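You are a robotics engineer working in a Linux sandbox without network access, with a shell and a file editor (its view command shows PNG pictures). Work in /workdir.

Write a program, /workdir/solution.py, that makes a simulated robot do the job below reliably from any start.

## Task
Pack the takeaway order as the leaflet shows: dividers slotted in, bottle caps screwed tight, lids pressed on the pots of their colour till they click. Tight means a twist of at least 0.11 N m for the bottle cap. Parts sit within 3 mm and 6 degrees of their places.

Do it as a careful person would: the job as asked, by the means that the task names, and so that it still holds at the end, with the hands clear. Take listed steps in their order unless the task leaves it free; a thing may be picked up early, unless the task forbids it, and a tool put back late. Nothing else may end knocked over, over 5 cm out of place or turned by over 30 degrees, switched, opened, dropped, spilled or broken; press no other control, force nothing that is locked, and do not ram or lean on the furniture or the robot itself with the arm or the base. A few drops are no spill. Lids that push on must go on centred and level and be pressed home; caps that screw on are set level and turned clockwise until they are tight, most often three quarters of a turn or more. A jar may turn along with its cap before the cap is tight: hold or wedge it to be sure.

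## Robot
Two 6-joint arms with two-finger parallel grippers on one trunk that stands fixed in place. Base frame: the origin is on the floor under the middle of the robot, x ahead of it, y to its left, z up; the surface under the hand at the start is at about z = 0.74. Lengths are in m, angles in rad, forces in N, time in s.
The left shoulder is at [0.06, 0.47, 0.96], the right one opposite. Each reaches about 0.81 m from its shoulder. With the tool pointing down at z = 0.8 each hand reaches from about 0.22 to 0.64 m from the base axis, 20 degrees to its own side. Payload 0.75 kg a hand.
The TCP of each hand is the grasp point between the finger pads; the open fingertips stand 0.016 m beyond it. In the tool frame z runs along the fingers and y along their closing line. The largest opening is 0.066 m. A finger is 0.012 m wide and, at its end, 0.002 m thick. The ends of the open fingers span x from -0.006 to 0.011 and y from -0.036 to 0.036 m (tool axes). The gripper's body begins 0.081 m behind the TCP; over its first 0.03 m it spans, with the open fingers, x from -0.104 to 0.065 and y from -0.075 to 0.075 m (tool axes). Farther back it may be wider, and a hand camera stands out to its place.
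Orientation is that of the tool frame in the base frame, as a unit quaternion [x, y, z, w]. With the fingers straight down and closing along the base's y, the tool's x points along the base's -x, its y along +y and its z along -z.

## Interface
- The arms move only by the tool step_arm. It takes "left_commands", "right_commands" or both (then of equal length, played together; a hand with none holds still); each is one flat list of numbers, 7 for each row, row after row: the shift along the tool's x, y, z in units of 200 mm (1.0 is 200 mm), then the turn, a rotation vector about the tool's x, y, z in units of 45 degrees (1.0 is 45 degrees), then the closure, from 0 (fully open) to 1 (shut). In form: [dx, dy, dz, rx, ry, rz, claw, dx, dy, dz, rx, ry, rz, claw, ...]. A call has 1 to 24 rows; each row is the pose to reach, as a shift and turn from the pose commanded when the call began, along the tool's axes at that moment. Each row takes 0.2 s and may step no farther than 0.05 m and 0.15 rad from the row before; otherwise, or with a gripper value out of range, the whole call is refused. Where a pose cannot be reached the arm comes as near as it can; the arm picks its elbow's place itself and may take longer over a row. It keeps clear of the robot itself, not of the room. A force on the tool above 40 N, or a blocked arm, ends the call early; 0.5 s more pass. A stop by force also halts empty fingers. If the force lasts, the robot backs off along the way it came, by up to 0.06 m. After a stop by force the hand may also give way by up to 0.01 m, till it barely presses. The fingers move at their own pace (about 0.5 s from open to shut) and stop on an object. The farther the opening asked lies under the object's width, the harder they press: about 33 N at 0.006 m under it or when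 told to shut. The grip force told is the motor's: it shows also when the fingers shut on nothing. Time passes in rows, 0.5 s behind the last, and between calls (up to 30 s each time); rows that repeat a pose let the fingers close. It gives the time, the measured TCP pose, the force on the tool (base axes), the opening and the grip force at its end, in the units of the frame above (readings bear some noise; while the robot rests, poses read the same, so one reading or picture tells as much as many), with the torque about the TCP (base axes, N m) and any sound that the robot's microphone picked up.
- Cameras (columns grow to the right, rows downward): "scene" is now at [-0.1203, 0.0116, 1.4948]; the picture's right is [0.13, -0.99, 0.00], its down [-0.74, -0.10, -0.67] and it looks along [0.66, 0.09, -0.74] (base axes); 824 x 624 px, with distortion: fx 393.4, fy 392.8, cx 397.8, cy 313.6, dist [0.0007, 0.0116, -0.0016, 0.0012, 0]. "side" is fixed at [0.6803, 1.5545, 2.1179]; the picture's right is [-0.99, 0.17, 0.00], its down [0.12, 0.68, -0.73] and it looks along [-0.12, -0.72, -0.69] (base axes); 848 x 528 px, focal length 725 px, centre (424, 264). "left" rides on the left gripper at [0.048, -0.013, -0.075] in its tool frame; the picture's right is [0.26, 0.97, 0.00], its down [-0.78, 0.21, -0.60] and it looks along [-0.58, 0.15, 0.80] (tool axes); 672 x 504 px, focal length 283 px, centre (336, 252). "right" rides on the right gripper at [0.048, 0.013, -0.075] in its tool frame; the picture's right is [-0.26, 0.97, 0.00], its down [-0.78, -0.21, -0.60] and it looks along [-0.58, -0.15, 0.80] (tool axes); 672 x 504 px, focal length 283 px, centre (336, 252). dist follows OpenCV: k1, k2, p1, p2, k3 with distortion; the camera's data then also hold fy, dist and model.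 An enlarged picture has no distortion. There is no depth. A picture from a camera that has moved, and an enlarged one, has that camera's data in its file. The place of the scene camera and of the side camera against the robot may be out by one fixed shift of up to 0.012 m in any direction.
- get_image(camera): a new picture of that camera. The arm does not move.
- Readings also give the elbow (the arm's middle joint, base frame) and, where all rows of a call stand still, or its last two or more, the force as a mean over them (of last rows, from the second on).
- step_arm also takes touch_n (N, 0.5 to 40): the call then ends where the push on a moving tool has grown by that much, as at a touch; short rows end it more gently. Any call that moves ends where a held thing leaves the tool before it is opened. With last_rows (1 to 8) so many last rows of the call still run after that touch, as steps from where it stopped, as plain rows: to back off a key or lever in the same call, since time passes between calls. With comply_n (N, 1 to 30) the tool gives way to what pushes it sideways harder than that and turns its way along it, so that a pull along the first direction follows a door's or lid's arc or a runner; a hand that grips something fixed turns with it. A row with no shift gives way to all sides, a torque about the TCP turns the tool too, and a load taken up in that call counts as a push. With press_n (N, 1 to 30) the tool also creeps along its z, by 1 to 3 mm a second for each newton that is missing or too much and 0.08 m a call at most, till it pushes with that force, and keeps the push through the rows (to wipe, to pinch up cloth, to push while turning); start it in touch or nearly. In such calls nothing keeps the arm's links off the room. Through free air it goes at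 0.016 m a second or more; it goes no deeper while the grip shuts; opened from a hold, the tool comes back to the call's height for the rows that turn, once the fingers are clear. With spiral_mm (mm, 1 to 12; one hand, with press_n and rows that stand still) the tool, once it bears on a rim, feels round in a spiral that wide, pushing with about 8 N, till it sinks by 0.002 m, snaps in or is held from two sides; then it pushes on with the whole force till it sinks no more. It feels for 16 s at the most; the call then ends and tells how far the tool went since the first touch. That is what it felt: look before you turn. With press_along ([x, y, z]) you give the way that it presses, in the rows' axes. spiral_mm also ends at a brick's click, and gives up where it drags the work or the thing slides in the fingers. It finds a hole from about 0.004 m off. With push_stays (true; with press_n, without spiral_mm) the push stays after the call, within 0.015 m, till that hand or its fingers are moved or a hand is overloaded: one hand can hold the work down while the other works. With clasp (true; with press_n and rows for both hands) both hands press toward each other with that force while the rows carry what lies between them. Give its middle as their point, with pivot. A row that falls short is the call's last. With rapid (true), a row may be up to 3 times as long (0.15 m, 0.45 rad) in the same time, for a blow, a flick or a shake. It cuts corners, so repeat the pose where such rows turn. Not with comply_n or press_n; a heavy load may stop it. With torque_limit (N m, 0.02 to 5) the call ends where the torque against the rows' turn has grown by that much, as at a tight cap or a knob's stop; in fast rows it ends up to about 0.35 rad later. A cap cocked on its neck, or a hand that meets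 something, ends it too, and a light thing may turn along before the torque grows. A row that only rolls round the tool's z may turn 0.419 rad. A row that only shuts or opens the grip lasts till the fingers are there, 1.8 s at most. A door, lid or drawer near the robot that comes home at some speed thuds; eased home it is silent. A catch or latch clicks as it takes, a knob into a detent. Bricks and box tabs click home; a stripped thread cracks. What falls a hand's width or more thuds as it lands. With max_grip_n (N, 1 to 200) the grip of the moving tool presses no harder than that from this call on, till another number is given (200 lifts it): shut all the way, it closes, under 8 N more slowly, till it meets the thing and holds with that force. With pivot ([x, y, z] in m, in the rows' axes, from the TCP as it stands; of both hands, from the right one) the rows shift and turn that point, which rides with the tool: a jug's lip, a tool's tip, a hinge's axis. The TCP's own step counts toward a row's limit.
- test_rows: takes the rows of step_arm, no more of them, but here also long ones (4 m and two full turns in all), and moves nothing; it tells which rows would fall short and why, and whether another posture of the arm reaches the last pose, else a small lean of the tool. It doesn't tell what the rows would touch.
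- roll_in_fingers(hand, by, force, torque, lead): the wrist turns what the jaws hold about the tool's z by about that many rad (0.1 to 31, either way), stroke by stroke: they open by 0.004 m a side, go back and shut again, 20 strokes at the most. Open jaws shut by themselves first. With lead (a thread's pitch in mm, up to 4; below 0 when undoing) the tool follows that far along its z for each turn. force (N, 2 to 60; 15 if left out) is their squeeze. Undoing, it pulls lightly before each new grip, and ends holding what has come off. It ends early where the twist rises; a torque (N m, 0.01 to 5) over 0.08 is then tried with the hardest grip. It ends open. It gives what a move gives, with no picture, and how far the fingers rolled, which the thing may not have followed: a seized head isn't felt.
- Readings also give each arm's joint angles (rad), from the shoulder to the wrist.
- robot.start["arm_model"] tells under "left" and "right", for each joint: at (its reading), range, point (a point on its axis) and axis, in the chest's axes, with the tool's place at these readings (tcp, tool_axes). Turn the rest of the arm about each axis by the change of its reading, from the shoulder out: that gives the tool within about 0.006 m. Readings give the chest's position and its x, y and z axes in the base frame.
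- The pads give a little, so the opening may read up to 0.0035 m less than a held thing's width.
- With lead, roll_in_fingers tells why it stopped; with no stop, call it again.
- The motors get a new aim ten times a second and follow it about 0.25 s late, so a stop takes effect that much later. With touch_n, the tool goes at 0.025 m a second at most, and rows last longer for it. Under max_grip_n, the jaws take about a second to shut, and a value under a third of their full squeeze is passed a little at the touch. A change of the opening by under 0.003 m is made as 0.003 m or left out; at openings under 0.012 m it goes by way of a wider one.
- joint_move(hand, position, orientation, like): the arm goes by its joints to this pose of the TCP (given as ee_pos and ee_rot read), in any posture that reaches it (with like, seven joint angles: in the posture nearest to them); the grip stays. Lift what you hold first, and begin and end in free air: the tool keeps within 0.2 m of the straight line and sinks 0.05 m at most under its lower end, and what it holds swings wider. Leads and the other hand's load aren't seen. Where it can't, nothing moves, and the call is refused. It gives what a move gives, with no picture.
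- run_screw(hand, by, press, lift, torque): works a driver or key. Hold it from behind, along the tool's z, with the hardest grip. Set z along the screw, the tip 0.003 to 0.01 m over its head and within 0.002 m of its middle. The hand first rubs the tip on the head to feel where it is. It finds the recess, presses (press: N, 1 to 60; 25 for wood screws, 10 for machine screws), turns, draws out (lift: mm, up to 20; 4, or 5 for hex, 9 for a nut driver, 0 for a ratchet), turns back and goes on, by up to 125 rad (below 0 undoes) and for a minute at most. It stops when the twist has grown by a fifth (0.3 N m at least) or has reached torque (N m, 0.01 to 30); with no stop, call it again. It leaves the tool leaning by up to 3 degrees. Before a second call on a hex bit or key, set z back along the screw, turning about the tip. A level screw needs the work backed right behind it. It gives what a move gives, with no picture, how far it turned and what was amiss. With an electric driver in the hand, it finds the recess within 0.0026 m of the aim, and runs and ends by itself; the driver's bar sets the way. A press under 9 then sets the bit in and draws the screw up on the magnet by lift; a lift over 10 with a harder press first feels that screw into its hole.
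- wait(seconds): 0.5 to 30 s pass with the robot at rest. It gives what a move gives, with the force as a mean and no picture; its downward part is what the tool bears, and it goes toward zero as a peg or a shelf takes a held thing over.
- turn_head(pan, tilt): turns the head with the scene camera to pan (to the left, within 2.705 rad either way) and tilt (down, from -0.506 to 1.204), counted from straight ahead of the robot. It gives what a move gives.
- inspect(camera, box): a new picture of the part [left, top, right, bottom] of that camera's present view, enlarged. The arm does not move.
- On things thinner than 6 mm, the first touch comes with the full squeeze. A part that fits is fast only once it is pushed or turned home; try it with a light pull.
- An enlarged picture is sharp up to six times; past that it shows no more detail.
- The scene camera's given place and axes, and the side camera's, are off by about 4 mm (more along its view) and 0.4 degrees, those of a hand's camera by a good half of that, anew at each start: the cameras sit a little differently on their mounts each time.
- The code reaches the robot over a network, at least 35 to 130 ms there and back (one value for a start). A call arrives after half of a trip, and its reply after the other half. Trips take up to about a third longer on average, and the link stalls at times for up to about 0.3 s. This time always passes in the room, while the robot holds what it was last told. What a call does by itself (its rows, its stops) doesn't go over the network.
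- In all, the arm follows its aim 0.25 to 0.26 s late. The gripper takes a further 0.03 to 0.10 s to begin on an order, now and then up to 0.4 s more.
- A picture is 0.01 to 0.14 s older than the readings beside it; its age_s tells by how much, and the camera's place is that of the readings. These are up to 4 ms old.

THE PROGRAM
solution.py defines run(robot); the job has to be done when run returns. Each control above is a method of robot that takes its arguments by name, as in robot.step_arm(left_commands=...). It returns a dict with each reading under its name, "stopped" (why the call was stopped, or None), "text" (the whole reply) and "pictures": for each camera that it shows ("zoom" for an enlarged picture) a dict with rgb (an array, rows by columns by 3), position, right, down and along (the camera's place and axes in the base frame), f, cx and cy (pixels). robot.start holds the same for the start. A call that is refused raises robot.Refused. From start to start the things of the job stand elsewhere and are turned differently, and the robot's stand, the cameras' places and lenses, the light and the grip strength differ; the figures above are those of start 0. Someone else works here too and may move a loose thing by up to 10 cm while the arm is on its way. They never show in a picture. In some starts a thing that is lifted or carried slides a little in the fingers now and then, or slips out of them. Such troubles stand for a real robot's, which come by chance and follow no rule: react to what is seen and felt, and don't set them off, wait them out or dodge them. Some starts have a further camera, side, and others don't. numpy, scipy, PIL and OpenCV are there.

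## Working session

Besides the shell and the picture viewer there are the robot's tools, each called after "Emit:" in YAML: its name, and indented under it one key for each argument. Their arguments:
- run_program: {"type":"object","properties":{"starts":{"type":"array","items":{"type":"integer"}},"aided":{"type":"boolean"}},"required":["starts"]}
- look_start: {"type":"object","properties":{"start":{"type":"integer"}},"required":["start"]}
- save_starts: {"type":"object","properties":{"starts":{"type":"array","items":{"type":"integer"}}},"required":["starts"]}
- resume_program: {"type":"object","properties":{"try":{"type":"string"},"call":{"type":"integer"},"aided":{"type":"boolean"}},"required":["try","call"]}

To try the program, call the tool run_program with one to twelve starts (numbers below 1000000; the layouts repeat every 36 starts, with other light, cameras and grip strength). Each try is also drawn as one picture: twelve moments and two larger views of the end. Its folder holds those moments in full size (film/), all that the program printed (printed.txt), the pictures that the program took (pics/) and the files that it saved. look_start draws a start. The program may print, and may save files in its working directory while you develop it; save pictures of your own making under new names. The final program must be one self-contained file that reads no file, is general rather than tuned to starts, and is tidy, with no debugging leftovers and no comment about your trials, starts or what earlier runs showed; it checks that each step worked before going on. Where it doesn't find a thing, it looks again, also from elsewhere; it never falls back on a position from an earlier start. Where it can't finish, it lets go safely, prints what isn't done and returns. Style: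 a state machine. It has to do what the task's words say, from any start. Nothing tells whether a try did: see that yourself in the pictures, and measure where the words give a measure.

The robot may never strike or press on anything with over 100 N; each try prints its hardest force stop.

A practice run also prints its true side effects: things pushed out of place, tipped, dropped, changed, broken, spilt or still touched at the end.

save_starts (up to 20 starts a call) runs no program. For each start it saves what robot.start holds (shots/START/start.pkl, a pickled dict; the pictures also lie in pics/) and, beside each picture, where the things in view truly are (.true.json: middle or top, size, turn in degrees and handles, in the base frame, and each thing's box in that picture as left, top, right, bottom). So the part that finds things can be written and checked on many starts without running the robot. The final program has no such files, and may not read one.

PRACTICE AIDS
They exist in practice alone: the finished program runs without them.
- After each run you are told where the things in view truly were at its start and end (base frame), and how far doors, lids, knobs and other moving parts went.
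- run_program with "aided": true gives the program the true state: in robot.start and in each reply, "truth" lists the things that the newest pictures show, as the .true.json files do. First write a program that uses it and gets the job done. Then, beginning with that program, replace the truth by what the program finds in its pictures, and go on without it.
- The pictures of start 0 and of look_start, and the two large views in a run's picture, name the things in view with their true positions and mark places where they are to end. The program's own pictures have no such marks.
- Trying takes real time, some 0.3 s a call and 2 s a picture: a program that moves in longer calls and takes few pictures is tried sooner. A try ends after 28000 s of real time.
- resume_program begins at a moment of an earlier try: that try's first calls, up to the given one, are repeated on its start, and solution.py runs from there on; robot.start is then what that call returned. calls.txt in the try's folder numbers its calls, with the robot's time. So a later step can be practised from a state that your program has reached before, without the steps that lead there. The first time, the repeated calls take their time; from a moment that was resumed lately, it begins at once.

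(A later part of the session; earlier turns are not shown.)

View /tmp/s.png

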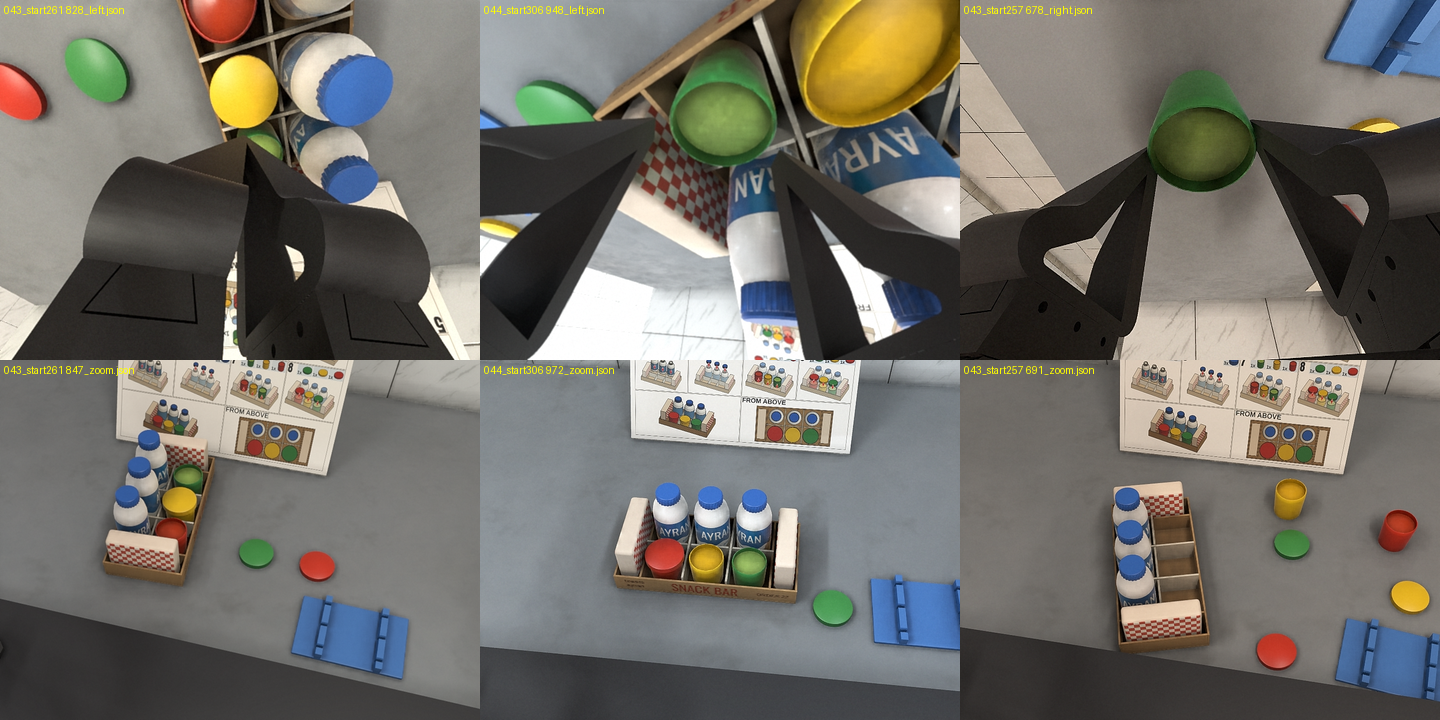

